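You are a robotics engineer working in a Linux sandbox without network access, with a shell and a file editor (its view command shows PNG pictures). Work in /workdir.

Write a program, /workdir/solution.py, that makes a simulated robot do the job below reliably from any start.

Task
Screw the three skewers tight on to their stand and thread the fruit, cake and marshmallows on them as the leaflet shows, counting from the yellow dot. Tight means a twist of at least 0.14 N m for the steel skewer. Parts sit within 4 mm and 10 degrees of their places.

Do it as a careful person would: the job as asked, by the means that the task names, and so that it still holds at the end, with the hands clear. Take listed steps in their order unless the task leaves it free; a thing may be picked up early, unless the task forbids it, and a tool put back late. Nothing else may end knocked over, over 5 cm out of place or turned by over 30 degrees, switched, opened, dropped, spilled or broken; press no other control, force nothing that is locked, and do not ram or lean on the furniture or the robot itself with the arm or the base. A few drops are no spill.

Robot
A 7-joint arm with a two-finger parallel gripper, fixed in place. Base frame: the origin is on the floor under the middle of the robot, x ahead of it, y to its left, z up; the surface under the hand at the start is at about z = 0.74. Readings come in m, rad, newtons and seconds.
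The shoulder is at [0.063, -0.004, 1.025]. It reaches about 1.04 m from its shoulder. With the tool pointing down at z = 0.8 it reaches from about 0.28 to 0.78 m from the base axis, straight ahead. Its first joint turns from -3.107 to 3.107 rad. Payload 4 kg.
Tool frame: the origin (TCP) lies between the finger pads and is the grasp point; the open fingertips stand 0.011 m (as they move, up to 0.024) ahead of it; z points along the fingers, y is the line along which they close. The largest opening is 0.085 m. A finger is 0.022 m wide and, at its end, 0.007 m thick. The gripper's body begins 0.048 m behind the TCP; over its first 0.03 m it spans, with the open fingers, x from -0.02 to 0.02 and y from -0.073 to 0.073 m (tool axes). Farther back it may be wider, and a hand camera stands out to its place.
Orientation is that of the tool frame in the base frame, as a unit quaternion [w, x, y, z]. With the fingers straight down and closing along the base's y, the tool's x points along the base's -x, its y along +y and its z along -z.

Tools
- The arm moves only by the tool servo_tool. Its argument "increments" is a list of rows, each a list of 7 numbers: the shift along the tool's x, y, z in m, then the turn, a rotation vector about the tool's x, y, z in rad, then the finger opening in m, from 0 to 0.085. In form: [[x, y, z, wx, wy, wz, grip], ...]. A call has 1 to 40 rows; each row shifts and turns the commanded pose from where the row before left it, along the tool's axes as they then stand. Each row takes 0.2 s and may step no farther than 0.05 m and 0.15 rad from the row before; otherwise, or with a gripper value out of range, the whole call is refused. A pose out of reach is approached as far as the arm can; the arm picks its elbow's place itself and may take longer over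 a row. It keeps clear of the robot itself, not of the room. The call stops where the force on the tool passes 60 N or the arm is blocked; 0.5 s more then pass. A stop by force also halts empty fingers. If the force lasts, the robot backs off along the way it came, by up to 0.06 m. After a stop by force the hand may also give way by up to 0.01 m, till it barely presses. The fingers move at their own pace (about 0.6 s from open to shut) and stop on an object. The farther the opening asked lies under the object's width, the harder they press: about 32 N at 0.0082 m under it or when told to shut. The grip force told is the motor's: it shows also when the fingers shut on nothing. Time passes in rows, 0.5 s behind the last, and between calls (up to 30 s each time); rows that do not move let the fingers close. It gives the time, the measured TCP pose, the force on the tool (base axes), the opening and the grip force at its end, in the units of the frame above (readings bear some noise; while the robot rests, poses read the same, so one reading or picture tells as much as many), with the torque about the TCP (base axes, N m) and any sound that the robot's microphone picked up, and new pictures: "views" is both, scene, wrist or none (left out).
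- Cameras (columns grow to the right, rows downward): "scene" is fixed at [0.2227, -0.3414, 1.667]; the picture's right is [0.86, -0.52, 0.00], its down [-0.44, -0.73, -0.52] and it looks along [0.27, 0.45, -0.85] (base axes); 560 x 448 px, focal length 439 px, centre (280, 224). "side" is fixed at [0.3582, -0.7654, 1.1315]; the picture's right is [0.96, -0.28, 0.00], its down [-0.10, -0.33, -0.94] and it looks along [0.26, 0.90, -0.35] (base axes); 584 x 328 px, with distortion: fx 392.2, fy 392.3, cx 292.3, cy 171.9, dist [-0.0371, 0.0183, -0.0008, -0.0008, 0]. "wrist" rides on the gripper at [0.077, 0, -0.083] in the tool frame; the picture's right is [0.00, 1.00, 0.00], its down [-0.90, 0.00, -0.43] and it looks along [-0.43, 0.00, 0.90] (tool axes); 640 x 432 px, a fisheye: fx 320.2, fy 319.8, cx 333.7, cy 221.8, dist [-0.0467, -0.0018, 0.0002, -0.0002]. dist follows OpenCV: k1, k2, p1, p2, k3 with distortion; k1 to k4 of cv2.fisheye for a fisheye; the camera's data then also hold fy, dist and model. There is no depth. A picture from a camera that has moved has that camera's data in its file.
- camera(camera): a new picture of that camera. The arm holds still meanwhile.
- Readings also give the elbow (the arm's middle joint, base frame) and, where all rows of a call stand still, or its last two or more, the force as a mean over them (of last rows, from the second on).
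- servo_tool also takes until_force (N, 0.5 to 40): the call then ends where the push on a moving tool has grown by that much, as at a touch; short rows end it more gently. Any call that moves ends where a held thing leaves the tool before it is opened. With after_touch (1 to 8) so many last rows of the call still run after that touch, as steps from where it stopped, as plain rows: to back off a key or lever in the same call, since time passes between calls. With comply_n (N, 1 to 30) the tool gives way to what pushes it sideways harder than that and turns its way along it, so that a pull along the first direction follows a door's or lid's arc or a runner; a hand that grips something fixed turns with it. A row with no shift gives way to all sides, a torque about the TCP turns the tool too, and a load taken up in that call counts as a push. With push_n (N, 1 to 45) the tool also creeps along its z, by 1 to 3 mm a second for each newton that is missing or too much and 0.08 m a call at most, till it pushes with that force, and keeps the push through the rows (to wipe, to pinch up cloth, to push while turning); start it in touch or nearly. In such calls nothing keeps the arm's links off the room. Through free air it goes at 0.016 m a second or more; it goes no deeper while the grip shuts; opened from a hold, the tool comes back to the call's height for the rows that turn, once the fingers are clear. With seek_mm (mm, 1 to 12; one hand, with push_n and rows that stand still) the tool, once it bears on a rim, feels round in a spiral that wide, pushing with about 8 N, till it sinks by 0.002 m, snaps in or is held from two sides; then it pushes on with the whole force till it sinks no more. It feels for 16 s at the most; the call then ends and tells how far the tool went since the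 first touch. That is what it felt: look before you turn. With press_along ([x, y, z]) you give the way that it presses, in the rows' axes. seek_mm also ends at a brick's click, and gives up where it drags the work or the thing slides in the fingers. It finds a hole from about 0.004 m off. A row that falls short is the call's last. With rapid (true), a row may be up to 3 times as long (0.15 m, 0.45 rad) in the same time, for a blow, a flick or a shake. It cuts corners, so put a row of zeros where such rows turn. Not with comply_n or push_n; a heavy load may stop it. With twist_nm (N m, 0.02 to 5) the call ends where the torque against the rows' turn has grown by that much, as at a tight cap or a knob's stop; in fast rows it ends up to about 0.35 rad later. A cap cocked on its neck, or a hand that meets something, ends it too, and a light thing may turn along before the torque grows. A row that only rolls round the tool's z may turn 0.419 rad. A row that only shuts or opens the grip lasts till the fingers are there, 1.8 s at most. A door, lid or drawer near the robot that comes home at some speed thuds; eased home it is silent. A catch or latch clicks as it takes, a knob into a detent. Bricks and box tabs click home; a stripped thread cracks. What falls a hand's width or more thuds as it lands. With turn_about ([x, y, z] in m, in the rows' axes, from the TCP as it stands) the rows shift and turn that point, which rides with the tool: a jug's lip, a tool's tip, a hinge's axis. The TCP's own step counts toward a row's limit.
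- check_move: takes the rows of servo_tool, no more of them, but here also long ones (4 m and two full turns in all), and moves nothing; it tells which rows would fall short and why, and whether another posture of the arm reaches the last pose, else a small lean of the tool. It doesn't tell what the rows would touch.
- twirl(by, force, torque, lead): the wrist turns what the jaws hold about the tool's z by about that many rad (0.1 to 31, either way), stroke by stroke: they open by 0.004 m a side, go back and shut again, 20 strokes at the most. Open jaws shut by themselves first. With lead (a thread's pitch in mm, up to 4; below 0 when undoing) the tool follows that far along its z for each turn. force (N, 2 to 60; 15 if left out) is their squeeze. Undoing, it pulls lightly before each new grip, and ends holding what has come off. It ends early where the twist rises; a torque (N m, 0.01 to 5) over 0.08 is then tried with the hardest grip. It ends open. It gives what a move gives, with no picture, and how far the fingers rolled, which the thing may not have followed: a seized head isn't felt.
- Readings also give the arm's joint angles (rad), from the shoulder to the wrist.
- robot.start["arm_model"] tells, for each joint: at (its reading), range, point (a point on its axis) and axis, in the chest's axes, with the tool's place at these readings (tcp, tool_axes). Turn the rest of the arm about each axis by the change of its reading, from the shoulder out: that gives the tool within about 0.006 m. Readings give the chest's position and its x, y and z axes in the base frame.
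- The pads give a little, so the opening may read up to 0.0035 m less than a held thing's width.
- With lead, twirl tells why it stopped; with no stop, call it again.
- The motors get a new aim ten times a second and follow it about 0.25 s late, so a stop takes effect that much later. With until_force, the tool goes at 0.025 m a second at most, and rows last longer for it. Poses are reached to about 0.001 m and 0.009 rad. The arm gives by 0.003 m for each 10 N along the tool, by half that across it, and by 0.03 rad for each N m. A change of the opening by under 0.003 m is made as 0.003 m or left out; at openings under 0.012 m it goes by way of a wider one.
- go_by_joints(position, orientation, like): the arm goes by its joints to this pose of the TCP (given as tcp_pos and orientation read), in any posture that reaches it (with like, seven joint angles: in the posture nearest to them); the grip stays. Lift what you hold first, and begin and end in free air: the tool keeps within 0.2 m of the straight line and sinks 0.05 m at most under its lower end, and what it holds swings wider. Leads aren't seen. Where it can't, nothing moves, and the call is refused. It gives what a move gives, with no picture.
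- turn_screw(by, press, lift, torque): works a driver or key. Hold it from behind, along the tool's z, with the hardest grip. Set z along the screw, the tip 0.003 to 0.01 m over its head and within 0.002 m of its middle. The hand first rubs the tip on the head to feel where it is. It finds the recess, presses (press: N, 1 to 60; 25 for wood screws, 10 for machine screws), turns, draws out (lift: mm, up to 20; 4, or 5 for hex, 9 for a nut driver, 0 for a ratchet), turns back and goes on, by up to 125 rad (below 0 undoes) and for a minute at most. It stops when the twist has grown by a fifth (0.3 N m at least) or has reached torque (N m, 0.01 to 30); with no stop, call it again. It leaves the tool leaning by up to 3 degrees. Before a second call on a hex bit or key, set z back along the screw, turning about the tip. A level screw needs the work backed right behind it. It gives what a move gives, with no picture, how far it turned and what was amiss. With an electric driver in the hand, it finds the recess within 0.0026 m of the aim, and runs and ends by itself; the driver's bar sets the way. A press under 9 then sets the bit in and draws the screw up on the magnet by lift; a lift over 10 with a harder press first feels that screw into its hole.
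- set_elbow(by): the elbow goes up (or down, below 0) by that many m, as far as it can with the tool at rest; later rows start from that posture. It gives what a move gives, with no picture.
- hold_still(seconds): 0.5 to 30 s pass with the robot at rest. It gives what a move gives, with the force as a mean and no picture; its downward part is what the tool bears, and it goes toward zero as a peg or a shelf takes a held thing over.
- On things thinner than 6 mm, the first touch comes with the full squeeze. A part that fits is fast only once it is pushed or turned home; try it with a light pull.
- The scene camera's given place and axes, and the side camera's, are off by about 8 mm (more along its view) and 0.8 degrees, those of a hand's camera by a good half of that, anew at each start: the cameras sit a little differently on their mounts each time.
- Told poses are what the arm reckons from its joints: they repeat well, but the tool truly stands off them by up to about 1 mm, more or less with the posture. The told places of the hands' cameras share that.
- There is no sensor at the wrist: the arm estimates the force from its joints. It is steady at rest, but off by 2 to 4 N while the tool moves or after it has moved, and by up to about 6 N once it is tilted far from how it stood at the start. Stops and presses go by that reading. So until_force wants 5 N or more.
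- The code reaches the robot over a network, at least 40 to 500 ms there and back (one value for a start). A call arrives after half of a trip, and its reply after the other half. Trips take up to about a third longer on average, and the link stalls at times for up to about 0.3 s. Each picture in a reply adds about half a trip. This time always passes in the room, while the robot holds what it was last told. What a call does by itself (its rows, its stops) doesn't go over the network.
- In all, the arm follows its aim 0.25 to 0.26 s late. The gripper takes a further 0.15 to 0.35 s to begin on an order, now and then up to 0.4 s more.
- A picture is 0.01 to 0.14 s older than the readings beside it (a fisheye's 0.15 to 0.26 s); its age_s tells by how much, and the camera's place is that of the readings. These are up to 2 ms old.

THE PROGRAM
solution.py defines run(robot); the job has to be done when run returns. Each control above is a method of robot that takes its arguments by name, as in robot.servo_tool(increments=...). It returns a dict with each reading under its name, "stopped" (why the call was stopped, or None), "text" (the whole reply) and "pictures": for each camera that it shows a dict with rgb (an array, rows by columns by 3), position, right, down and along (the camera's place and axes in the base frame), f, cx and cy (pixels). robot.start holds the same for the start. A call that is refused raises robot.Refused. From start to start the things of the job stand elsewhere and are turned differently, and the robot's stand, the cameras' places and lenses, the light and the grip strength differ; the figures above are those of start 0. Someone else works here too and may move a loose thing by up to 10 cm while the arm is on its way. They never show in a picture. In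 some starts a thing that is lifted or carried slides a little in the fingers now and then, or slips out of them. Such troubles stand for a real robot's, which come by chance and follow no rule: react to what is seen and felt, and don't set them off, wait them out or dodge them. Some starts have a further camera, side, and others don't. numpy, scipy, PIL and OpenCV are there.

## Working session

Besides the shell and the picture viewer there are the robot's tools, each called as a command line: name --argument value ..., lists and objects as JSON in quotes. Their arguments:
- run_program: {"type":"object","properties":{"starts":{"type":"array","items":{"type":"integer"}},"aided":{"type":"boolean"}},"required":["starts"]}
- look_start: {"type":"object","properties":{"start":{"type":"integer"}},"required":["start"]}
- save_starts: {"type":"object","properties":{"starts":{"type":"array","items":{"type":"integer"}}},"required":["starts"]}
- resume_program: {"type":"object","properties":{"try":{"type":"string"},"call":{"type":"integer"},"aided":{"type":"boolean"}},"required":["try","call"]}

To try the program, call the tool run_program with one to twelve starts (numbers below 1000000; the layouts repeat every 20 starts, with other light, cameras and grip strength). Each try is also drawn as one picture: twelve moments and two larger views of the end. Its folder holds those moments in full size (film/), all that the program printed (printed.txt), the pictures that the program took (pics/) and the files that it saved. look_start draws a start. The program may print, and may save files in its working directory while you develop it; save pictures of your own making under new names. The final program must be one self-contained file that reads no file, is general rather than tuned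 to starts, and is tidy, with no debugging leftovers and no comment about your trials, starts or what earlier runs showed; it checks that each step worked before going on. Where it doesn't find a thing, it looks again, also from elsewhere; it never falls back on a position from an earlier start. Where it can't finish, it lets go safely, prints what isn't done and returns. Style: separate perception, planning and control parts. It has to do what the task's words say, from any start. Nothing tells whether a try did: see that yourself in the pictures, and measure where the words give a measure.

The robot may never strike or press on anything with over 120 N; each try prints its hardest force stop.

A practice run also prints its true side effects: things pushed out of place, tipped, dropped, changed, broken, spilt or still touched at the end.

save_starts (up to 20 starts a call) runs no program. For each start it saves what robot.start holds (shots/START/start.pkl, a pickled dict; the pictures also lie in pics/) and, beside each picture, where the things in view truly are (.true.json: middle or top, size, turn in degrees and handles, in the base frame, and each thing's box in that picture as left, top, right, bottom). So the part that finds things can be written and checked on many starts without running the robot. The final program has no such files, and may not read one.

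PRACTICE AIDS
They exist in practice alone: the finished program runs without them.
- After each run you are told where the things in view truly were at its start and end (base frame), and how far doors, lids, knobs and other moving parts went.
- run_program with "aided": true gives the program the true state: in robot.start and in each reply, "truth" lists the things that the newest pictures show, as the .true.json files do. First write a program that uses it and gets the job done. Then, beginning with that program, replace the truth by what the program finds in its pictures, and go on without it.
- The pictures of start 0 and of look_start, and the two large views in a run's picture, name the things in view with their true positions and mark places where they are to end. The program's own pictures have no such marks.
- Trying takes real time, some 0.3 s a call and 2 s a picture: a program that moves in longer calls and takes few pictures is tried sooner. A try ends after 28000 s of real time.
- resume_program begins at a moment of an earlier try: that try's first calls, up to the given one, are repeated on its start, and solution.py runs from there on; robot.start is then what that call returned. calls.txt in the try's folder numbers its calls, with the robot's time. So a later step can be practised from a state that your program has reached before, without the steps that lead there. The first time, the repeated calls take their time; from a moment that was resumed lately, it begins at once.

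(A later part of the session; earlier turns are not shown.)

```bash
cd /workdir && wc -l src/*.py dev/inst.py && cat src/d_ctrl.py
```

```text
   152 src/a_geom.py
   250 src/b1_view.py
   222 src/b2_things.py
   137 src/b3_food.py
   218 src/b4_scene.py
   185 src/c_plan1.py
   336 src/c_plan2.py
   193 src/d_ctrl.py
   399 src/e_job.py
    92 dev/inst.py
  2184 total
# ======================================================================================
# Control
# ======================================================================================

class Setback(Exception):
    """A step did not work out; the job looks again and decides what to do next."""


class Arm:
    """Moves the hand and keeps its newest readings."""

    FELL_SHORT, FELT_FORCE, LOST_HOLD = "out of reach", "as much as was asked", "left the tool"
    GIVE = 0.03     # rad for each N m

    def __init__(self, robot):
        self.robot = robot
        self.kinematics = Kinematics(robot.start)
        self.router = Router(self.kinematics)
        self.opening = min(robot.start["grip_width"], 0.085)
        self.note(robot.start)

    def note(self, reply):
        w, x, y, z = reply["orientation"]
        self.pose = Pose(np.array(reply["tcp_pos"]), Rotation.from_quat([x, y, z, w]).as_matrix())
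        self.joints = np.array(reply["joint angles"])
        self.width, self.squeeze = round(max(reply["grip_width"], 0.0), 3), reply["gripper_force"]

    def call(self, control, **arguments):
        try:
            reply = getattr(self.robot, control)(**arguments)
        except self.robot.Refused as refusal:
            raise Setback(f"{control} was refused: {refusal}") from None
        self.note(reply)
        return reply

    def servo(self, rows, **options):
        """Runs rows of servo_tool; gives why they stopped early, if they did."""
        for first in range(0, len(rows), 40):
            increments = [[*map(float, row), self.opening] for row in rows[first:first + 40]]
            reply = self.call("servo_tool", increments=increments, views="none", **options)
            if reply["stopped"] or self.FELL_SHORT in reply["text"]:
                return reply["stopped"] or self.FELL_SHORT
        return None

    def rest(self):
        self.call("hold_still", seconds=0.5)

    def set_opening(self, opening):
        self.opening = float(np.clip(opening, 0.0, 0.085))
        self.servo(np.zeros((1, 6)))

    def is_near(self, pose, distance, angle):
        return (np.linalg.norm(pose.p - self.pose.p) < distance
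                and np.linalg.norm(turn_between(self.pose.R, pose.R)) < angle)

    def try_slide(self, goal, step=0.02, **options):
        """Goes straight toward a pose; gives why it stopped early, if it did.

        The arm may take a light grip for a lost one, so it goes on; the job's next look tells.
        """
        for _ in range(6):
            shift, spin = goal.p - self.pose.p, turn_between(self.pose.R, goal.R)
            count = int(max(np.linalg.norm(shift) / step, np.linalg.norm(spin) / 0.1)) + 1
            stop = self.servo([[*shift @ self.pose.R @ turn(spin * k / count) / count, *spin / count]
                               for k in range(count)], **options)
            if not stop or self.LOST_HOLD not in stop:
                break
        return stop

    def slide(self, goal, step=0.02):
        if stop := self.try_slide(goal, step):
            raise Setback(stop)

    def reach(self, goal):
        """Goes straight to a pose, and takes up what the arm lacks of it."""
        self.slide(goal)
        for _ in range(4):
            if not self.is_near(goal, 0.0007, 0.008):
                self.slide(Pose(goal.p + 0.3 * (self.pose.p - goal.p), goal.R))

    def feel_toward(self, goal, force=6.0):
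        """Goes straight toward a pose until something is really in the way; gives how far it is left off."""
        for _ in range(6):
            before = self.pose.p
            stop = self.try_slide(goal, 0.005, until_force=force)
            if stop and self.FELT_FORCE not in stop:
                raise Setback(stop)
            if not stop or np.linalg.norm(self.pose.p - before) < 0.0015:
                break
        return np.linalg.norm(goal.p - self.pose.p)

    def travel(self, goal, posture, solids, load):
        """Goes by the joints to a pose, round the solids."""
        stops = self.router.route(self.joints, posture, np.vstack([hand_balls(self.width), load]), solids)
        if stops is None:
            raise Setback("no clear way for the arm")
        for q in stops[:-1]:
            self.swing(self.kinematics.pose(q), q)
        self.swing(goal, posture)

    def swing(self, pose, posture, retries=3):
        """One move by the joints; if the arm refuses it, the same in two halves."""
        x, y, z, w = Rotation.from_matrix(pose.R).as_quat().tolist()
        try:
            stop = self.call("go_by_joints", position=pose.p.tolist(), orientation=[w, x, y, z],
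                             like=posture.tolist())["stopped"]
        except Setback:
            if not retries:
                raise
            halfway = (self.joints + posture) / 2
            self.swing(self.kinematics.pose(halfway), halfway, retries - 1)
        else:
            if not stop:
                return
            if not retries or self.LOST_HOLD not in stop:
                raise Setback(stop)
        self.swing(pose, posture, retries - 1)

    def holds_steel(self):
        """Tells whether the shut jaws are kept apart by a rod or a knob."""
        return self.width > SKEWER.ROD_RADIUS

    def pinch(self, width):
        """Closes on a soft piece, a little farther each time, until the pads just feel it.

        Asked for a millimetre less than the piece's width, the jaws would crush it; and as they
        make no small steps, they open before each try. A piece that jams askew gets the same try again.
        """
        closed = width - 0.0005
        for _ in range(9):
            if abs(self.opening - closed - 0.0055) > 0.002:
                self.set_opening(closed + 0.0045)
            self.set_opening(closed)
            squeeze = self.squeeze
            self.rest()
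            if self.width < closed + 0.002:
                if max(squeeze, self.squeeze) > 0.55 or closed < width - 0.0026:
                    return
                closed -= 0.00045

    def twirl(self, angle):
        """Spins what stands between the open jaws along its thread, clockwise as the hand sees it."""
        for _ in range(6):
            reply = self.call("twirl", by=float(max(angle, 1.0)), force=20.0, lead=1.0)
            angle -= reply["fingers rolled"]
            if reply["stopped"] or angle < 0.5:
                break
        self.opening = self.width

    def twist(self, point, angle):
        """Turns the hand about the upright through a point; gives its heading after each short step."""
        steps, centre, headings = int(abs(angle) / 0.08) + 1, self.pose.local(point).tolist(), []
        rows = [[0, 0, 0, *UP @ self.pose.R * angle / steps / 2]] * 2
        for _ in range(steps):
            stop = self.servo(rows, turn_about=centre)
            if stop and self.LOST_HOLD not in stop:
                raise Setback(stop)
            headings.append(np.arctan2(self.pose.R[1, 1], self.pose.R[0, 1]))
        return np.array(headings)

    def wrench(self, point, stroke):
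        """One clockwise stroke on what is between the jaws, and back with them open; gives the twist.

        The arm's torque reading is too rough for that. But the arm gives under a twist, and so
        lags behind the headings that it passes freely on the way back.
        """
        opening = self.opening
        self.set_opening(0.0)
        try:
            there = self.twist(point, -stroke)
        finally:
            self.set_opening(opening)
        back = self.twist(point, stroke)
        due = stroke * np.arange(1, len(there) + 1) / len(there)
        lags = wrap(there + due - back[-1]) - wrap(back + due[::-1] - due[0] - back[-1]).mean()
        return np.convolve(lags, np.ones(4) / 4, "valid").max() / self.GIVE


class Eye:
    """The hand's camera, with what is known of its mount and its colour cast."""

    def __init__(self, arm):
        self.arm, self.mount, self.tint = arm, Pose(np.zeros(3)), None

    def look(self):
        self.arm.rest()
        picture = self.arm.robot.camera(camera="wrist")["pictures"]["wrist"]
        view = View(picture, self.arm.pose, self.arm.width, self.mount)
        if self.tint is not None:
            view.sort_colours(self.tint)
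        return view
```

```bash
cd /workdir && cat src/e_job.py
```

```text
# ======================================================================================
# The job
# ======================================================================================

# The leaflet's three skewers, counted from the yellow dot; each from the bottom up.
RECIPE = [[FOODS[name] for name in skewer.split()] for skewer in (
    "cake strawberry marshmallow pineapple melon",
    "pineapple cake melon marshmallow strawberry",
    "melon marshmallow cake strawberry pineapple")]


class Job:
    """Takes the leaflet's steps in order. After a setback it looks at everything anew and tries again."""

    TRIES = 8
    THREAD = 21.0       # rad that take a skewer down its stud
    TIGHT = 0.2         # N m that its knob has to take, with a margin for the measure
    ASKEW = 0.09        # rad by which a square piece may be left turned against the stand

    def __init__(self, robot):
        self.arm = Arm(robot)
        self.eye, self.planner = Eye(self.arm), Planner(self.arm.router)
        self.stand = self.scene = None
        self.held = None        # the thing in the hand, posed in the tool's frame
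        self.errand = None      # the kind and stud of a thing that was picked up and is not yet seen in place

    def steps(self):
        yield "find the stand and the parts", self.get_bearings
        for number in range(len(RECIPE)):
            yield f"set skewer {number + 1} on its stud", partial(self.set_skewer, number)
            yield f"screw skewer {number + 1} down", partial(self.screw_down, number)
            yield f"tighten skewer {number + 1}", partial(self.tighten, number)
        for layer, foods in enumerate(zip(*RECIPE)):
            for number, food in enumerate(foods):
                yield f"thread the {food.name} on skewer {number + 1}", partial(self.thread, number, layer)
                if food.square:
                    yield f"square the {food.name} on skewer {number + 1}", partial(self.square_up, number)
        yield "take the hand away", self.rise

    def run(self):
        steps = list(self.steps())
        while steps and self.attempt(*steps[0]):
            steps.pop(0)
        if steps:
            self.let_go()
            print("Not done:", "; ".join(name for name, _ in steps))
        else:
            print("All three skewers are screwed on and threaded.")

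    def attempt(self, name, step):
        for tries in range(self.TRIES):
            self.planner.vary(0.3 * max(tries - 1, 0))
            try:
                if tries:
                    self.take_stock()
                step()
                return True
            except Setback as setback:
                print(f"{name}: {setback}")
        return False

    def let_go(self):
        try:
            if self.held:
                self.rise()
                self.put_down(None)
            self.rise()
        except Setback as setback:
            print(f"letting go: {setback}")

    # ---- moving and looking ----

    def load(self):
        """Balls that fill the held thing, in the tool's frame."""
        return moved(self.held.pose, self.held.kind.shape()) if self.held else np.zeros((0, 4))

    def go(self, plan, solids=None):
        """Brings the hand to a plan's first pose."""
        if plan is None:
            raise Setback("no pose for the hand is both clear and within reach")
        if self.arm.is_near(plan.poses[0], 0.015, 0.2):
            self.arm.slide(plan.poses[0])
        else:
            self.arm.travel(plan.poses[0], plan.posture, solids or self.scene.solids(), self.load())

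    def rise(self):
        """Lifts the hand straight up until it, and what it holds, is well over the skewers' tips."""
        pose = self.arm.pose
        shape = moved(pose, np.vstack([hand_balls(self.arm.width), self.load()]))
        self.arm.try_slide(pose.shifted(max(TABLE + 0.22 - (shape[:, 2] - shape[:, 3]).min(), 0) * UP))

    def look(self, plan=None, solids=None):
        """A view, from a plan's first pose or from where the hand is, less what the held thing hides."""
        if plan:
            self.go(plan, solids)
        view = self.eye.look()
        view.hide(moved(view.tool, self.load()))
        return view

    def overview(self):
        """Views of the whole table, from a height that is safe wherever things now lie."""
        skewers = self.stand and not self.stand.bare.all()
        solids = [slab(TABLE + (0.18 if skewers else 0.04)), self.scene.clutter if self.scene else BACKDROP]
        return [self.look(plan, solids) for plan in self.planner.overviews(self.arm.pose.p[1])]

    def wanted(self):
        """How many things of each kind are not yet on the stand."""
        placed = [kind for kind, _ in self.stand.load()]
        return {kind: len(RECIPE) - placed.count(kind) for kind in (SKEWER, *FOODS.values())}

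    def get_bearings(self):
        """Finds the stand, learns the camera's colours and mount from it, and finds the parts."""
        self.eye = Eye(self.arm)
        views = self.overview()
        self.eye.tint = table_tint(views, TABLE)
        for view in views:
            view.sort_colours(self.eye.tint)
        stand = Stand.find(views, TABLE)
        if stand is None:
            raise Setback("the stand is not in sight")
        close = [self.look(plan, [slab(TABLE + 0.04), BACKDROP]) for plan in self.planner.close_ups(stand)]
        self.eye.mount, agreement = calibrate(stand, views + close)
        if agreement < 0.55:
            raise Setback("the views of the stand do not agree")
        for view in views:
            view.settle(self.eye.mount)
        self.stand = stand
        self.scene = Scene(stand, views, self.wanted())

    def take_stock(self):
        """Finds out anew where everything is, also the thing that was on its way."""
        self.rise()
        if self.stand is None:
            return
        in_hand = self.held and self.find_held(self.eye.look())
        self.held = in_hand or self.held
        views = self.overview()
        if not self.stand.follow(views):
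            raise Setback("the stand is not in sight")
        if self.errand and not in_hand and self.has_arrived():
            self.held = None
        for view in views:
            for kind, pose in self.stand.load():
                view.hide(moved(pose, kind.shape()))
        self.scene = Scene(self.stand, views, self.wanted())
        if self.held and not in_hand and len(self.scene.loose(self.held.kind)) == self.wanted()[self.held.kind]:
            self.held = None
        if self.held and (not in_hand or self.planner.whim.any()):
            self.put_down(None)

    # ---- picking up and putting down ----

    def find_held(self, view):
        """The held thing as it now sits in the hand; None if it is gone. Steel is felt, food is seen."""
        if self.held.kind is SKEWER:
            return self.held if self.arm.holds_steel() else None
        return find_in_hand(self.held, view)

    def see_held(self):
        """Makes sure of the held thing; gives the view that was taken, less what that thing hides."""
        view = self.eye.look()
        seen = self.find_held(view)
        if seen is None:
            raise Setback(f"the {self.held.kind.name} is not in the hand")
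        self.held = seen
        view.hide(moved(view.tool, self.load()))
        return view

    def hover(self, kind, number):
        """Brings the hand over a thing of a kind; gives a grip that a look from there bears out."""
        if not self.scene.loose(kind):
            raise Setback(f"no {kind.name} is in sight")
        plan = self.planner.grasp(self.scene, self.scene.loose(kind), number, self.arm.joints)
        self.arm.set_opening(self.planner.PEEK)
        for _ in range(4):
            self.go(plan)
            view = self.look()
            if self.scene.missing(view) or not self.scene.refine(plan.thing, view):
                raise Setback("things are no longer where they were seen")
            plan = self.planner.grasp(self.scene, [plan.thing], number, self.arm.joints, inertia=2.0)
            if plan and self.arm.is_near(plan.poses[0], 0.015, 0.2):
                return plan
        raise Setback(f"the {kind.name} looks different each time")

    def pick(self, kind, number):
        arm, plan = self.arm, self.hover(kind, number)
        over, at = plan.poses
        arm.set_opening(plan.opening)
        arm.reach(over)
        if arm.feel_toward(at) > 0.003:
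            raise Setback(f"the fingers met something on their way to the {kind.name}")
        hold = arm.pose.inverse() @ at @ plan.hold
        if kind is not SKEWER:
            seen = find_in_hand(Thing(kind, hold), self.eye.look())
            if seen is None or np.linalg.norm(seen.pose.p - hold.p) > 0.005:
                raise Setback(f"the {kind.name} is not between the fingers")
        self.scene.things.remove(plan.thing)
        hold.p[1] = plan.hold.p[1]
        self.held, self.errand = Thing(kind, Pose(hold.p, plan.hold.R)), (kind, number)
        if kind is SKEWER:
            arm.set_opening(0.0)
        else:
            arm.pinch(plan.width)
        arm.slide(over, 0.01)
        self.see_held()

    def put_down(self, number):
        """Lays the held thing in a clearing, so that it can be taken from there for a stud."""
        plan = self.planner.put_down(self.scene, self.held, self.arm.width, number)
        self.go(plan)
        self.arm.feel_toward(plan.poses[1])
        self.arm.set_opening(plan.opening)
        self.held = self.errand = None
        self.scene.things.append(plan.thing)
        self.arm.slide(plan.poses[0])

    def fetch(self, kind, number):
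        """Picks a thing up, with a stop in a clearing if need be; gives the plan that delivers it."""
        for _ in range(4):
            if not self.held:
                self.pick(kind, number)
            plan = self.planner.delivery(self.scene, self.held, self.arm.width, number)
            if plan and plan.cost < self.planner.REGRIP_COST:
                return plan
            self.put_down(number)
        raise Setback(f"no grip on the {kind.name} lets the hand set it in place")

    # ---- at the stand ----

    def confirm_stand(self, view):
        if not self.stand.confirm([view]):
            raise Setback("the stand is no longer where it was seen")

    def line_up(self, plan, number):
        """Brings the held thing right over its stud, and aims anew for as long as looks call for it."""
        for _ in range(5):
            self.go(plan)
            self.confirm_stand(self.see_held())
            plan = self.planner.delivery(self.scene, self.held, self.arm.width, number, self.arm.joints)
            if plan and self.arm.is_near(plan.poses[0], 0.015, 0.2):
                self.arm.reach(plan.poses[1])
                aimed = self.held.pose
                self.see_held()
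                if np.linalg.norm((self.arm.pose.R @ (self.held.pose.p - aimed.p))[:2]) < 0.0012:
                    return plan
        raise Setback(f"the {self.held.kind.name} does not sit still in the hand")

    def release(self, plan):
        """Opens the hand, draws it back the way it came, and looks whether the thing has stayed."""
        self.arm.set_opening(plan.opening)
        self.held = None
        self.arm.slide(plan.poses[1])
        self.arm.slide(plan.poses[0])
        if not self.has_arrived():
            raise Setback(f"the {self.errand[0].name} is not in its place")

    def has_arrived(self):
        """Finds out whether the thing that was on its way is in its place, and counts it if it is."""
        kind, number = self.errand
        if kind is SKEWER:
            arrived = self.feel_rod(number)
        else:
            arrived = self.inspect(kind, number, len(self.stand.stacks[number]))
        if arrived:
            self.stand.add(kind, number)
            self.errand = None
        return arrived

    def inspect(self, food, number, layer):
        """The piece that is seen in a layer of a skewer; None if it is not there."""
        view = self.look(self.planner.inspection(self.stand, number))
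        return self.stand.find_piece(food, number, layer, view)

    def straddle_rod(self, number):
        """Brings the open fingers down round the top of a standing skewer; gives the pose above it."""
        arm, plan = self.arm, self.planner.over_rod(self.stand, number)
        self.go(plan, self.scene.solids() + SKEWER.solids(self.stand.seat(number, 0.004)))
        arm.set_opening(plan.opening)
        self.confirm_stand(self.look())
        over, at = self.planner.over_rod(self.stand, number).poses
        arm.slide(over)
        if arm.feel_toward(at) > 0.003:
            raise Setback("the fingers met the skewer's tip")
        arm.reach(at)
        return over

    def feel_rod(self, number):
        """Tells whether the fingers find a rod where the skewer should stand."""
        over, opening = self.straddle_rod(number), self.arm.opening
        self.arm.set_opening(0.0)
        found = self.arm.holds_steel()
        self.arm.set_opening(opening)
        self.arm.slide(over)
        return found

    def set_skewer(self, number):
        if self.stand.bare[number]:
            plan = self.line_up(self.fetch(SKEWER, number), number)
            self.feel_for_stud(plan)
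            self.release(plan)

    def feel_for_stud(self, plan):
        """Touches down on the stud at several places, and stays where the knob sinks over it."""
        arm, (over, seated) = self.arm, plan.poses[1:]
        spots, depths = self.planner.touch_pattern(seated), []

        def touch(spot):
            arm.slide(Pose(np.array([*spot.p[:2], arm.pose.p[2]]), spot.R))
            arm.feel_toward(spot.shifted(-0.008 * UP), 5.0)
            return arm.pose.p[2]

        for spot in spots:
            depths.append(touch(spot))
            if depths[-1] < max(depths) - 0.0045:
                return
            arm.slide(arm.pose.shifted((max(depths) + 0.003 - depths[-1]) * UP))
            if np.ptp(depths) > 0.0045 and touch(spots[np.argmin(depths)]) < max(depths) - 0.0045:
                return
        raise Setback("the knob does not sink over the stud")

    def screw_down(self, number):
        """Spins the skewer down its thread by the top of its rod."""
        over, opening = self.straddle_rod(number), self.arm.opening
        try:
            self.arm.twirl(self.THREAD)
        finally:
            self.arm.set_opening(opening)
        self.arm.slide(Pose(over.p, self.arm.pose.R))

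    def take_hold(self, plan_from):
        """Brings the open fingers round something on the stand, after a look from just before it."""
        arm = self.arm
        arm.set_opening(self.planner.PEEK)
        self.go(plan_from(None))
        self.confirm_stand(self.look())
        plan = plan_from(arm.joints)
        self.go(plan)
        arm.set_opening(plan.opening)
        if arm.feel_toward(plan.poses[1]) > 0.003:
            raise Setback("the fingers met something on their way")
        return plan

    def tighten(self, number):
        """Turns the knob, stroke by stroke, till it has twice running taken more than the twist asked."""
        plan, firm = self.take_hold(partial(self.planner.at_knob, self.scene, number)), 0
        self.arm.reach(plan.poses[1])
        for _ in range(40):
            twist = self.arm.wrench(self.stand.seat(number).p, self.planner.STROKE)
            firm = firm + 1 if twist > self.TIGHT else 0
            if firm == 2:
                return self.arm.slide(plan.poses[0])
        raise Setback("the skewer does not get tight")

    def thread(self, number, layer):
        if len(self.stand.stacks[number]) == layer:
            plan = self.line_up(self.fetch(RECIPE[number][layer], number), number)
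            self.lower(*plan.poses[1:])
            self.release(plan)

    def lower(self, over, down):
        """Brings the held piece down the rod, with looks past the tip and short of the stack.

        If it leaves the hand on the way, the hand stays clear of where it will have slid to.
        """
        aimed = self.held.pose
        for height in sorted({over.p[2] - 0.018, min(down.p[2] + 0.03, over.p[2] - 0.018)}, reverse=True):
            self.arm.feel_toward(Pose(np.array([*over.p[:2], height]), over.R))
            seen = self.find_held(self.eye.look())
            if seen is None:
                return
            self.held = seen
            if np.linalg.norm(seen.pose.p - aimed.p) > 0.006:
                raise Setback("the skewer's tip missed the hole")
        if self.arm.feel_toward(down) > 0.005:
            raise Setback("the piece sticks on the skewer")

    def square_up(self, number):
        """Turns the top piece of a skewer till its sides are in line with the stand's."""
        *under, food = self.stand.stacks[number]
        for _ in range(4):
            seen = self.inspect(food, number, len(under))
            if seen is None:
                raise Setback(f"the {food.name} is not in its place")
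            askew = wrap(turn_between(self.stand.pose.R, seen.pose.R)[2], np.pi / 2)
            if abs(askew) < self.ASKEW:
                return
            plan = self.take_hold(partial(self.planner.at_top_piece, self.scene, number, askew))
            try:
                self.arm.pinch(plan.width)
                self.arm.twist(self.stand.seat(number).p, -askew)
            finally:
                self.arm.set_opening(plan.opening)
            self.arm.slide(plan.poses[1])
            self.arm.slide(plan.poses[0])
        raise Setback(f"the {food.name} stays askew")


def run(robot):
    Job(robot).run()
```

```bash
cd /workdir && cat src/a_geom.py src/b1_view.py
```

```text
"""Screw three skewers on to their stand and thread fruit, cake and marshmallows on them.

Parts: geometry, perception (hand camera), planning (arm, grasps, routes), control, the job.
Lengths are in m, angles in rad, places in the robot's base frame unless said otherwise.
"""
import itertools
from dataclasses import dataclass, field, replace
from functools import cache, partial

import cv2
import numpy as np
from scipy import ndimage
from scipy.optimize import least_squares
from scipy.spatial.transform import Rotation

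# ======================================================================================
# Geometry
# ======================================================================================

UP = np.array([0.0, 0.0, 1.0])


def unit(v):
    v = np.asarray(v, float)
    return v / (np.linalg.norm(v, axis=-1, keepdims=True) + 1e-12)


def wrap(angle, period=2 * np.pi):
    return (angle + period / 2) % period - period / 2


def turn(vector):
    """Rotation matrix (or a stack of them) of a rotation vector."""
    return Rotation.from_rotvec(vector).as_matrix()


def turn_between(a, b):
    """Rotation vector, in the axes of a, that turns frame a into frame b."""
    return Rotation.from_matrix(a.T @ b).as_rotvec()


def about(axis, angle):
    """Rotation matrices about the x, y or z axis (0, 1, 2) for any array of angles."""
    angle = np.asarray(angle, float)
    return turn(angle.reshape(-1, 1) * np.eye(3)[axis]).reshape(angle.shape + (3, 3))


def heading(azimuth):
    return np.array([np.cos(azimuth), np.sin(azimuth), 0.0])


def frame_along(axis, hint=(1.0, 0.0, 0.0)):
    """A frame whose z is the axis and whose x lies as near the hint as it can."""
    z = unit(axis)
    if abs(z @ unit(hint)) > 0.99:
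        hint = np.eye(3)[np.argmin(np.abs(z))]
    y = unit(np.cross(z, hint))
    return np.column_stack([np.cross(y, z), y, z])


@dataclass
class Pose:
    p: np.ndarray
    R: np.ndarray = field(default_factory=lambda: np.eye(3))

    def __matmul__(self, other):
        return Pose(self.p + self.R @ other.p, self.R @ other.R)

    def inverse(self):
        return Pose(-self.R.T @ self.p, self.R.T)

    def apply(self, points):
        return np.asarray(points) @ self.R.T + self.p

    def local(self, points):
        return (np.asarray(points) - self.p) @ self.R

    def shifted(self, by):
        return Pose(self.p + by, self.R)

    def nudged(self, step):
        """Shifted by step[:3] and turned by step[3:], both in the base's axes."""
        return Pose(self.p + step[:3], turn(step[3:6]) @ self.R)

    @property
    def axis(self):
        return self.R[:, 2]


def tool_axes(azimuth, lean):
    """Fingers down, the camera's side toward the azimuth; then the fingers lean that way."""
    return about(2, azimuth) @ about(1, -lean) @ np.diag([1.0, -1.0, -1.0])


@dataclass
class Solid:
    """A prism along its z with rounded corners and edges; all things are made of these."""
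    pose: Pose
    half: tuple
    corner: float = 0.0
    edge: float = 0.0

    def distance(self, points):
        q = np.abs(self.pose.local(points)) - self.half
        side = _corner_distance(q[..., 0], q[..., 1], self.corner)
        return _corner_distance(side, q[..., 2], self.edge)


def _corner_distance(a, b, radius):
    a, b = a + radius, b + radius
    outside = np.hypot(np.maximum(a, 0), np.maximum(b, 0))
    return outside + np.minimum(np.maximum(a, b), 0) - radius


def cylinder(start, end, radius, edge=0.0):
    start, end = np.asarray(start, float), np.asarray(end, float)
    half = (radius, radius, np.linalg.norm(end - start) / 2)
    return Solid(Pose((start + end) / 2, frame_along(end - start)), half, radius, edge)


def balls(radius, xs, ys, zs):
    """Rows (x, y, z, radius) of balls on a grid; whatever the arm moves is made of these."""
    return np.array([(*c, radius) for c in itertools.product(xs, ys, zs)])


def chain(radius, start, end, count):
    return np.column_stack([np.linspace(start, end, count), np.full(count, radius)])


def moved(pose, shape):
    return np.column_stack([pose.apply(shape[:, :3]), shape[:, 3]])


def gap(centres, radii, solids, enough=0.1):
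    """Least distance from each set of balls (..., n, 3) to the solids, capped at enough."""
    flat = centres.reshape(-1, 3)
    radii = np.broadcast_to(radii, centres.shape[:-1]).ravel()
    least = np.full(len(flat), enough)
    for solid in solids:
        reach = np.abs(solid.pose.R) @ solid.half + enough
        near = np.flatnonzero(flat[:, 2] - radii < solid.pose.p[2] + reach[2])
        near = near[(np.abs(flat[near, :2] - solid.pose.p[:2]) < reach[:2] + radii[near, None]).all(1)]
        least[near] = np.minimum(least[near], solid.distance(flat[near]) - radii[near])
    return least.reshape(centres.shape[:-1]).min(-1)


def tool_gap(p, R, shape, solids, enough=0.1):
    """The gap of balls given in the tool frame, at one tool pose or a stack of them."""
    centres = p[..., None, :] + shape[:, :3] @ np.swapaxes(R, -1, -2)
    return gap(centres, shape[:, 3], solids, enough)


# ======================================================================================
# Perception: pictures, and fitting known shapes to their edges
# ======================================================================================

# Each material's colour as a line from pale to deep: log(red / green) and log(blue / green),
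# counted from the table's own colour so that the light's and the camera's cast drop out.
PALETTE = {
    "table": ((0.0, 0.0), (-0.03, -0.08)),
    "grey": ((0.12, 0.10), (0.20, 0.06)),
    "board": ((0.31, -0.16), (0.41, -0.32)),
    "cake": ((0.50, -0.40), (0.62, -0.75)),
    "pineapple": ((0.18, -0.50), (0.33, -1.50)),
    "melon": ((-0.03, -0.32), (-0.20, -1.20)),
    "strawberry": ((0.55, 0.05), (1.70, 0.0)),
}
BLEED = {"cake": -1.1, "pineapple": 0.25}    # pixels by which a material's mask outgrows the thing


class View:
    """One picture of the hand's fisheye camera, with the place it was taken from."""

    def __init__(self, picture, tool, opening, mount):
        axes = np.column_stack([picture[name] for name in ("right", "down", "along")])
        self.told = Pose(np.array(picture["position"]), Rotation.from_matrix(axes).as_matrix())
        self.tool, self.opening = tool, opening
        self.focal = np.array([picture["f"], picture["fy"]])
        self.centre = np.array([picture["cx"], picture["cy"]])
        self.bend = np.poly1d([*picture["dist"][3::-1], 1.0])
        rgb = cv2.GaussianBlur(picture["rgb"].astype(np.float32), (0, 0), 0.7) + 6
        self.opponents = rgb @ np.float32([[2, -2, 0], [0, -2, 2], [0.4, 0.4, 0.2]]).T
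        logs = np.log(rgb)
        self.colours = np.dstack([logs[..., 0] - logs[..., 1], logs[..., 2] - logs[..., 1], logs.max(-1)])
        self.lit = cv2.erode(self.lens_circle(picture["rgb"]), np.ones((9, 9)), borderValue=0)
        self.settle(mount)

    def settle(self, mount):
        """Corrects the camera's told place by its mount's error, and marks what the hand hides."""
        self.pose, self.open = self.told @ mount, self.lit.copy()
        shape = hand_balls(self.opening)
        self.hide(moved(self.tool, shape[(shape[:, 2] > -0.07) & (shape[:, 0] >= -0.015)]))

    def hide(self, shape, margin=0.003):
        """Marks the pixels that balls (x, y, z, radius) cover."""
        sizes = self.focal[0] * (shape[:, 3] + margin) / np.linalg.norm(shape[:, :3] - self.pose.p, axis=1)
        for pixel, size in zip(self.project(shape[:, :3]).round().astype(int).tolist(), sizes):
            cv2.circle(self.open, pixel, int(size), 0, -1)

    @staticmethod
    def lens_circle(rgb):
        bright = cv2.morphologyEx((rgb.max(-1) > 24).astype(np.uint8), cv2.MORPH_OPEN, np.ones((5, 5)))
        return cv2.fillConvexPoly(np.zeros_like(bright), cv2.convexHull(cv2.findNonZero(bright)), 1)

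    def project(self, points):
        q = self.pose.local(points)
        off = np.hypot(q[..., 0], q[..., 1]) + 1e-12
        angle = np.minimum(np.arctan2(off, q[..., 2]), 1.8)
        return q[..., :2] * (angle * self.bend(angle ** 2) / off)[..., None] * self.focal + self.centre

    def rays(self, pixels):
        flat = (np.asarray(pixels, float) - self.centre) / self.focal
        angle = off = np.linalg.norm(flat, axis=-1, keepdims=True) + 1e-12
        for _ in range(6):
            angle = off / self.bend(angle ** 2)
        return np.concatenate([flat * np.sin(angle) / off, np.cos(angle)], -1) @ self.pose.R.T

    def on_level(self, pixels, z):
        rays = self.rays(pixels)
        return self.pose.p + rays * (z - self.pose.p[2]) / np.minimum(rays[..., 2:], -1e-3)

    def read(self, image, pixels):
        """An image's values at an array of pixel places; zero outside the picture."""
        rows = np.asarray(pixels, np.float32).reshape(-1, pixels.shape[-2], 2)
        values = cv2.remap(image, rows, None, cv2.INTER_LINEAR)
        return values.reshape(pixels.shape[:-1] + image.shape[2:])

    def shows(self, points):
        return self.read(self.open, self.project(np.atleast_2d(points))) > 0

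    def sort_colours(self, tint):
        """Counts the colours from the table's and gives each pixel the nearest material."""
        chroma = self.colours[..., :2] - np.float32(tint)
        distances = []
        for pale, deep in np.float32(list(PALETTE.values())):
            span = deep - pale
            share = np.clip((chroma - pale) @ span / (span @ span), 0, 1)
            distances.append(np.square(chroma - pale - share[..., None] * span) @ np.ones(2, np.float32))
        self.materials, self.likenesses = np.argmin(distances, 0).astype(np.uint8), {}
        table = self.colours[..., 2][(self.materials == 0) & (self.open > 0)]
        light = self.colours[..., 2] - (np.percentile(table, 60) if table.size else np.log(128))
        self.colours = np.dstack([chroma, light]).astype(np.float32)

    def mask(self, *materials):
        return np.isin(self.materials, [list(PALETTE).index(name) for name in materials]).astype(np.uint8)

    def likeness(self, material):
        """A material's mask with a soft rim, drawn back by as much as its colour bleeds."""
        if material not in self.likenesses:
            mask = self.mask(material)
            depth = cv2.distanceTransform(mask, cv2.DIST_L2, 5) - cv2.distanceTransform(1 - mask, cv2.DIST_L2, 5)
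            depth = cv2.GaussianBlur(depth + 0.5 - mask, (0, 0), 0.8) - BLEED.get(material, 0.4)
            self.likenesses[material] = 0.5 + 0.5 * np.tanh(depth / 1.1)
        return self.likenesses[material]

    def sharpness(self, point):
        """Pixels to the metre at a point; zero where the view does not show it well."""
        ray = point - self.pose.p
        distance = np.linalg.norm(ray)
        return self.focal[0] / distance * (self.shows(point)[0] and ray[2] < -0.55 * distance)


def table_tint(views, level):
    """The commonest colour on the table's level."""
    grid = np.mgrid[0.36:0.8:0.01, -0.6:0.6:0.01, level:level + 1].reshape(3, -1).T
    chroma = np.vstack([view.read(view.colours, view.project(grid))[view.shows(grid), :2] for view in views])
    tint = np.median(chroma, 0)
    for radius in (0.1, 0.06, 0.04):
        tint = np.median(chroma[np.linalg.norm(chroma - tint, axis=1) < radius], 0)
    return tint


def best_views(views, point, count):
    ranked = sorted(views, key=lambda view: -view.sharpness(point))[:count]
    return [view for view in ranked if view.sharpness(point) > 0]


def lathe(rings, core=(0.0, 0.0), count=32):
    """Surface points of rings (radius, z) drawn round the corners of a core rectangle."""
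    angles = (np.arange(count) + 0.5) * 2 * np.pi / count
    circle = np.column_stack([np.cos(angles), np.sin(angles)])
    return np.vstack([np.column_stack([np.sign(circle) * core + radius * circle, np.full(count, z)])
                      for radius, z in rings])


def evenly(corners, lengths, spacing):
    """Evenly spaced points round a polygon whose sides have these lengths, and its directions there."""
    sides, ends = np.roll(corners, -1, 0) - corners, np.concatenate([[0], np.cumsum(lengths)])
    places = np.interp(np.arange(0, ends[-1], spacing), ends, np.arange(len(ends)))
    index = places.astype(int)
    return corners[index] + (places - index)[:, None] * sides[index], unit(sides[index])


def outline(view, points, count=40):
    """Points on the outline of a convex body, and the outline's directions there."""
    q = (points - view.pose.p) @ frame_along(points.mean(0) - view.pose.p)
    flat = q[:, :2] / np.maximum(q[:, 2:], 1e-3)
    hull = cv2.convexHull(np.float32(flat * 1000), returnPoints=False)[:, 0]
    lengths = np.linalg.norm(np.roll(flat[hull], -1, 0) - flat[hull], axis=1)
    return evenly(points[hull], lengths, lengths.sum() / (count - 0.01))


def circle(pose, radius, count=16):
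    """Points on a circle about a pose's z, and the circle's directions there."""
    ring = lathe([(1.0, 0.0)], count=count)
    return pose.apply(radius * ring), np.cross(UP, ring) @ pose.R.T


@dataclass
class Edges:
    """Model points matched to a picture's edges."""
    points: np.ndarray
    slopes: np.ndarray      # pixels across the edge for each metre that a point moves
    offsets: np.ndarray     # pixels from each point to the edge that was found
    weights: np.ndarray
    outlining: np.ndarray = None    # marks the points of the body's outline

    @classmethod
    def match(cls, view, points, directions, reach, material, bounding):
        """Looks across each point for an edge; bounding points prefer the end of the material."""
        pixels = view.project(points)
        jacobian = (view.project(points[:, None] + 1e-5 * np.eye(3)) - pixels[:, None]) / 1e-5
        along = unit(np.einsum("ni,nij->nj", directions, jacobian))
        across = along[:, ::-1] * (1, -1)
        steps = np.arange(-reach - 1.5, reach + 1.6, 0.5)
        lines = pixels[:, None] + steps[:, None] * across[:, None]
        colours = sum(view.read(view.opponents, lines + k * along[:, None]) for k in (-1, 0, 1))
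        change = np.linalg.norm(colours[:, 4:] - colours[:, :-4], axis=-1)
        change /= colours[..., 2].mean(1, keepdims=True) + 20
        if np.any(bounding):
            inside = view.read(view.likeness(material), lines[bounding])
            change[bounding] = 0.5 * np.tanh(change[bounding]) + 0.7 * np.abs(inside[:, 4:] - inside[:, :-4])
        steps = steps[2:-2]
        peaks = (change[:, 1:-1] >= change[:, :-2]) & (change[:, 1:-1] > change[:, 2:])
        merit = peaks * np.minimum(change[:, 1:-1], 0.8) * np.exp(-0.5 * (steps[1:-1] / reach) ** 2)
        best, rows = np.argmax(merit, 1) + 1, np.arange(len(points))
        before, top, after = (change[rows, best + k] for k in (-1, 0, 1))
        offsets = steps[best] + np.clip(0.25 * (after - before) / (2 * top - before - after + 1e-9), -0.5, 0.5)
        weights = peaks.any(1) * np.clip((top - 0.08) / 0.25, 0, 1)
        return cls(points, np.einsum("nij,nj->ni", jacobian, across), offsets, weights)

    @classmethod
    def joined(cls, parts):
        return cls(*(np.concatenate(columns) for columns in zip(*(vars(part).values() for part in parts))))

    def pose_rows(self, centre):
        """How the offsets shrink as the body shifts, and turns about its centre."""
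        return np.hstack([self.slopes, np.cross(self.points - centre, self.slopes)])

    def agreement(self):
        return self.weights * np.exp(-0.5 * (self.offsets / 0.8) ** 2)


def robust_step(rows, offsets, weights, scale, stiffness, pull):
    """Least squares that ignores outliers, with springs that pull each unknown toward a value."""
    step = np.zeros(rows.shape[1])
    for _ in range(4):
        trust = weights / (1 + ((offsets - rows @ step) / scale) ** 2)
        step = np.linalg.solve(rows.T @ (rows * trust[:, None]) + np.diag(stiffness),
                               rows.T @ (trust * offsets) + stiffness * pull)
    return step


def match_edges(model, pose, views, reach):
    """The edges of a model at a pose, for each view that shows some of them.

    A model's contours are two lists of (points, directions): where its material ends, with its
    outline first, and others.
    """
    found = []
    for view in views:
        bounds, others = model.contours(view, pose)
        points, directions = (np.vstack(part) for part in zip(*bounds, *others))
        bounding = np.arange(len(points)) < sum(len(part) for part, _ in bounds)
        seen = view.shows(points)
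        if seen.sum() > 4:
            edges = Edges.match(view, points[seen], directions[seen], reach, model.material, bounding[seen])
            edges.outlining = np.flatnonzero(seen) < (len(bounds[0][0]) if bounds else 0)
            found.append((view, edges))
    return found


def fit_pose(model, pose, views, freedom, reaches=(4, 3, 2, 2), axes=np.eye(3)):
    """Moves a model on to the pictures' edges; gives its pose and the share of edges that agree.

    The freedom tells how far it may be expected to shift along the three axes and turn about them.
    One more unknown is the pixel or so by which blur and glare swell its outline.
    """
    first, stiffness, basis = pose, 10 / np.square([*freedom, 1.5]), np.kron(np.eye(2), axes)
    for reach in reaches:
        found = [edges for _, edges in match_edges(model, pose, views, reach)]
        if not found:
            return pose, 0.0
        edges = Edges.joined(found)
        back = np.concatenate([first.p - pose.p, pose.R @ turn_between(pose.R, first.R)])
        step = robust_step(np.column_stack([edges.pose_rows(pose.p) @ basis, edges.outlining]), edges.offsets,
                           edges.weights, reach / 3, stiffness, np.append(back @ basis, 0.0))
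        pose = pose.nudged(basis @ step[:6])
    edges.offsets -= np.clip(step[6], -1, 1) * edges.outlining
    return pose, edges.agreement().mean()
```

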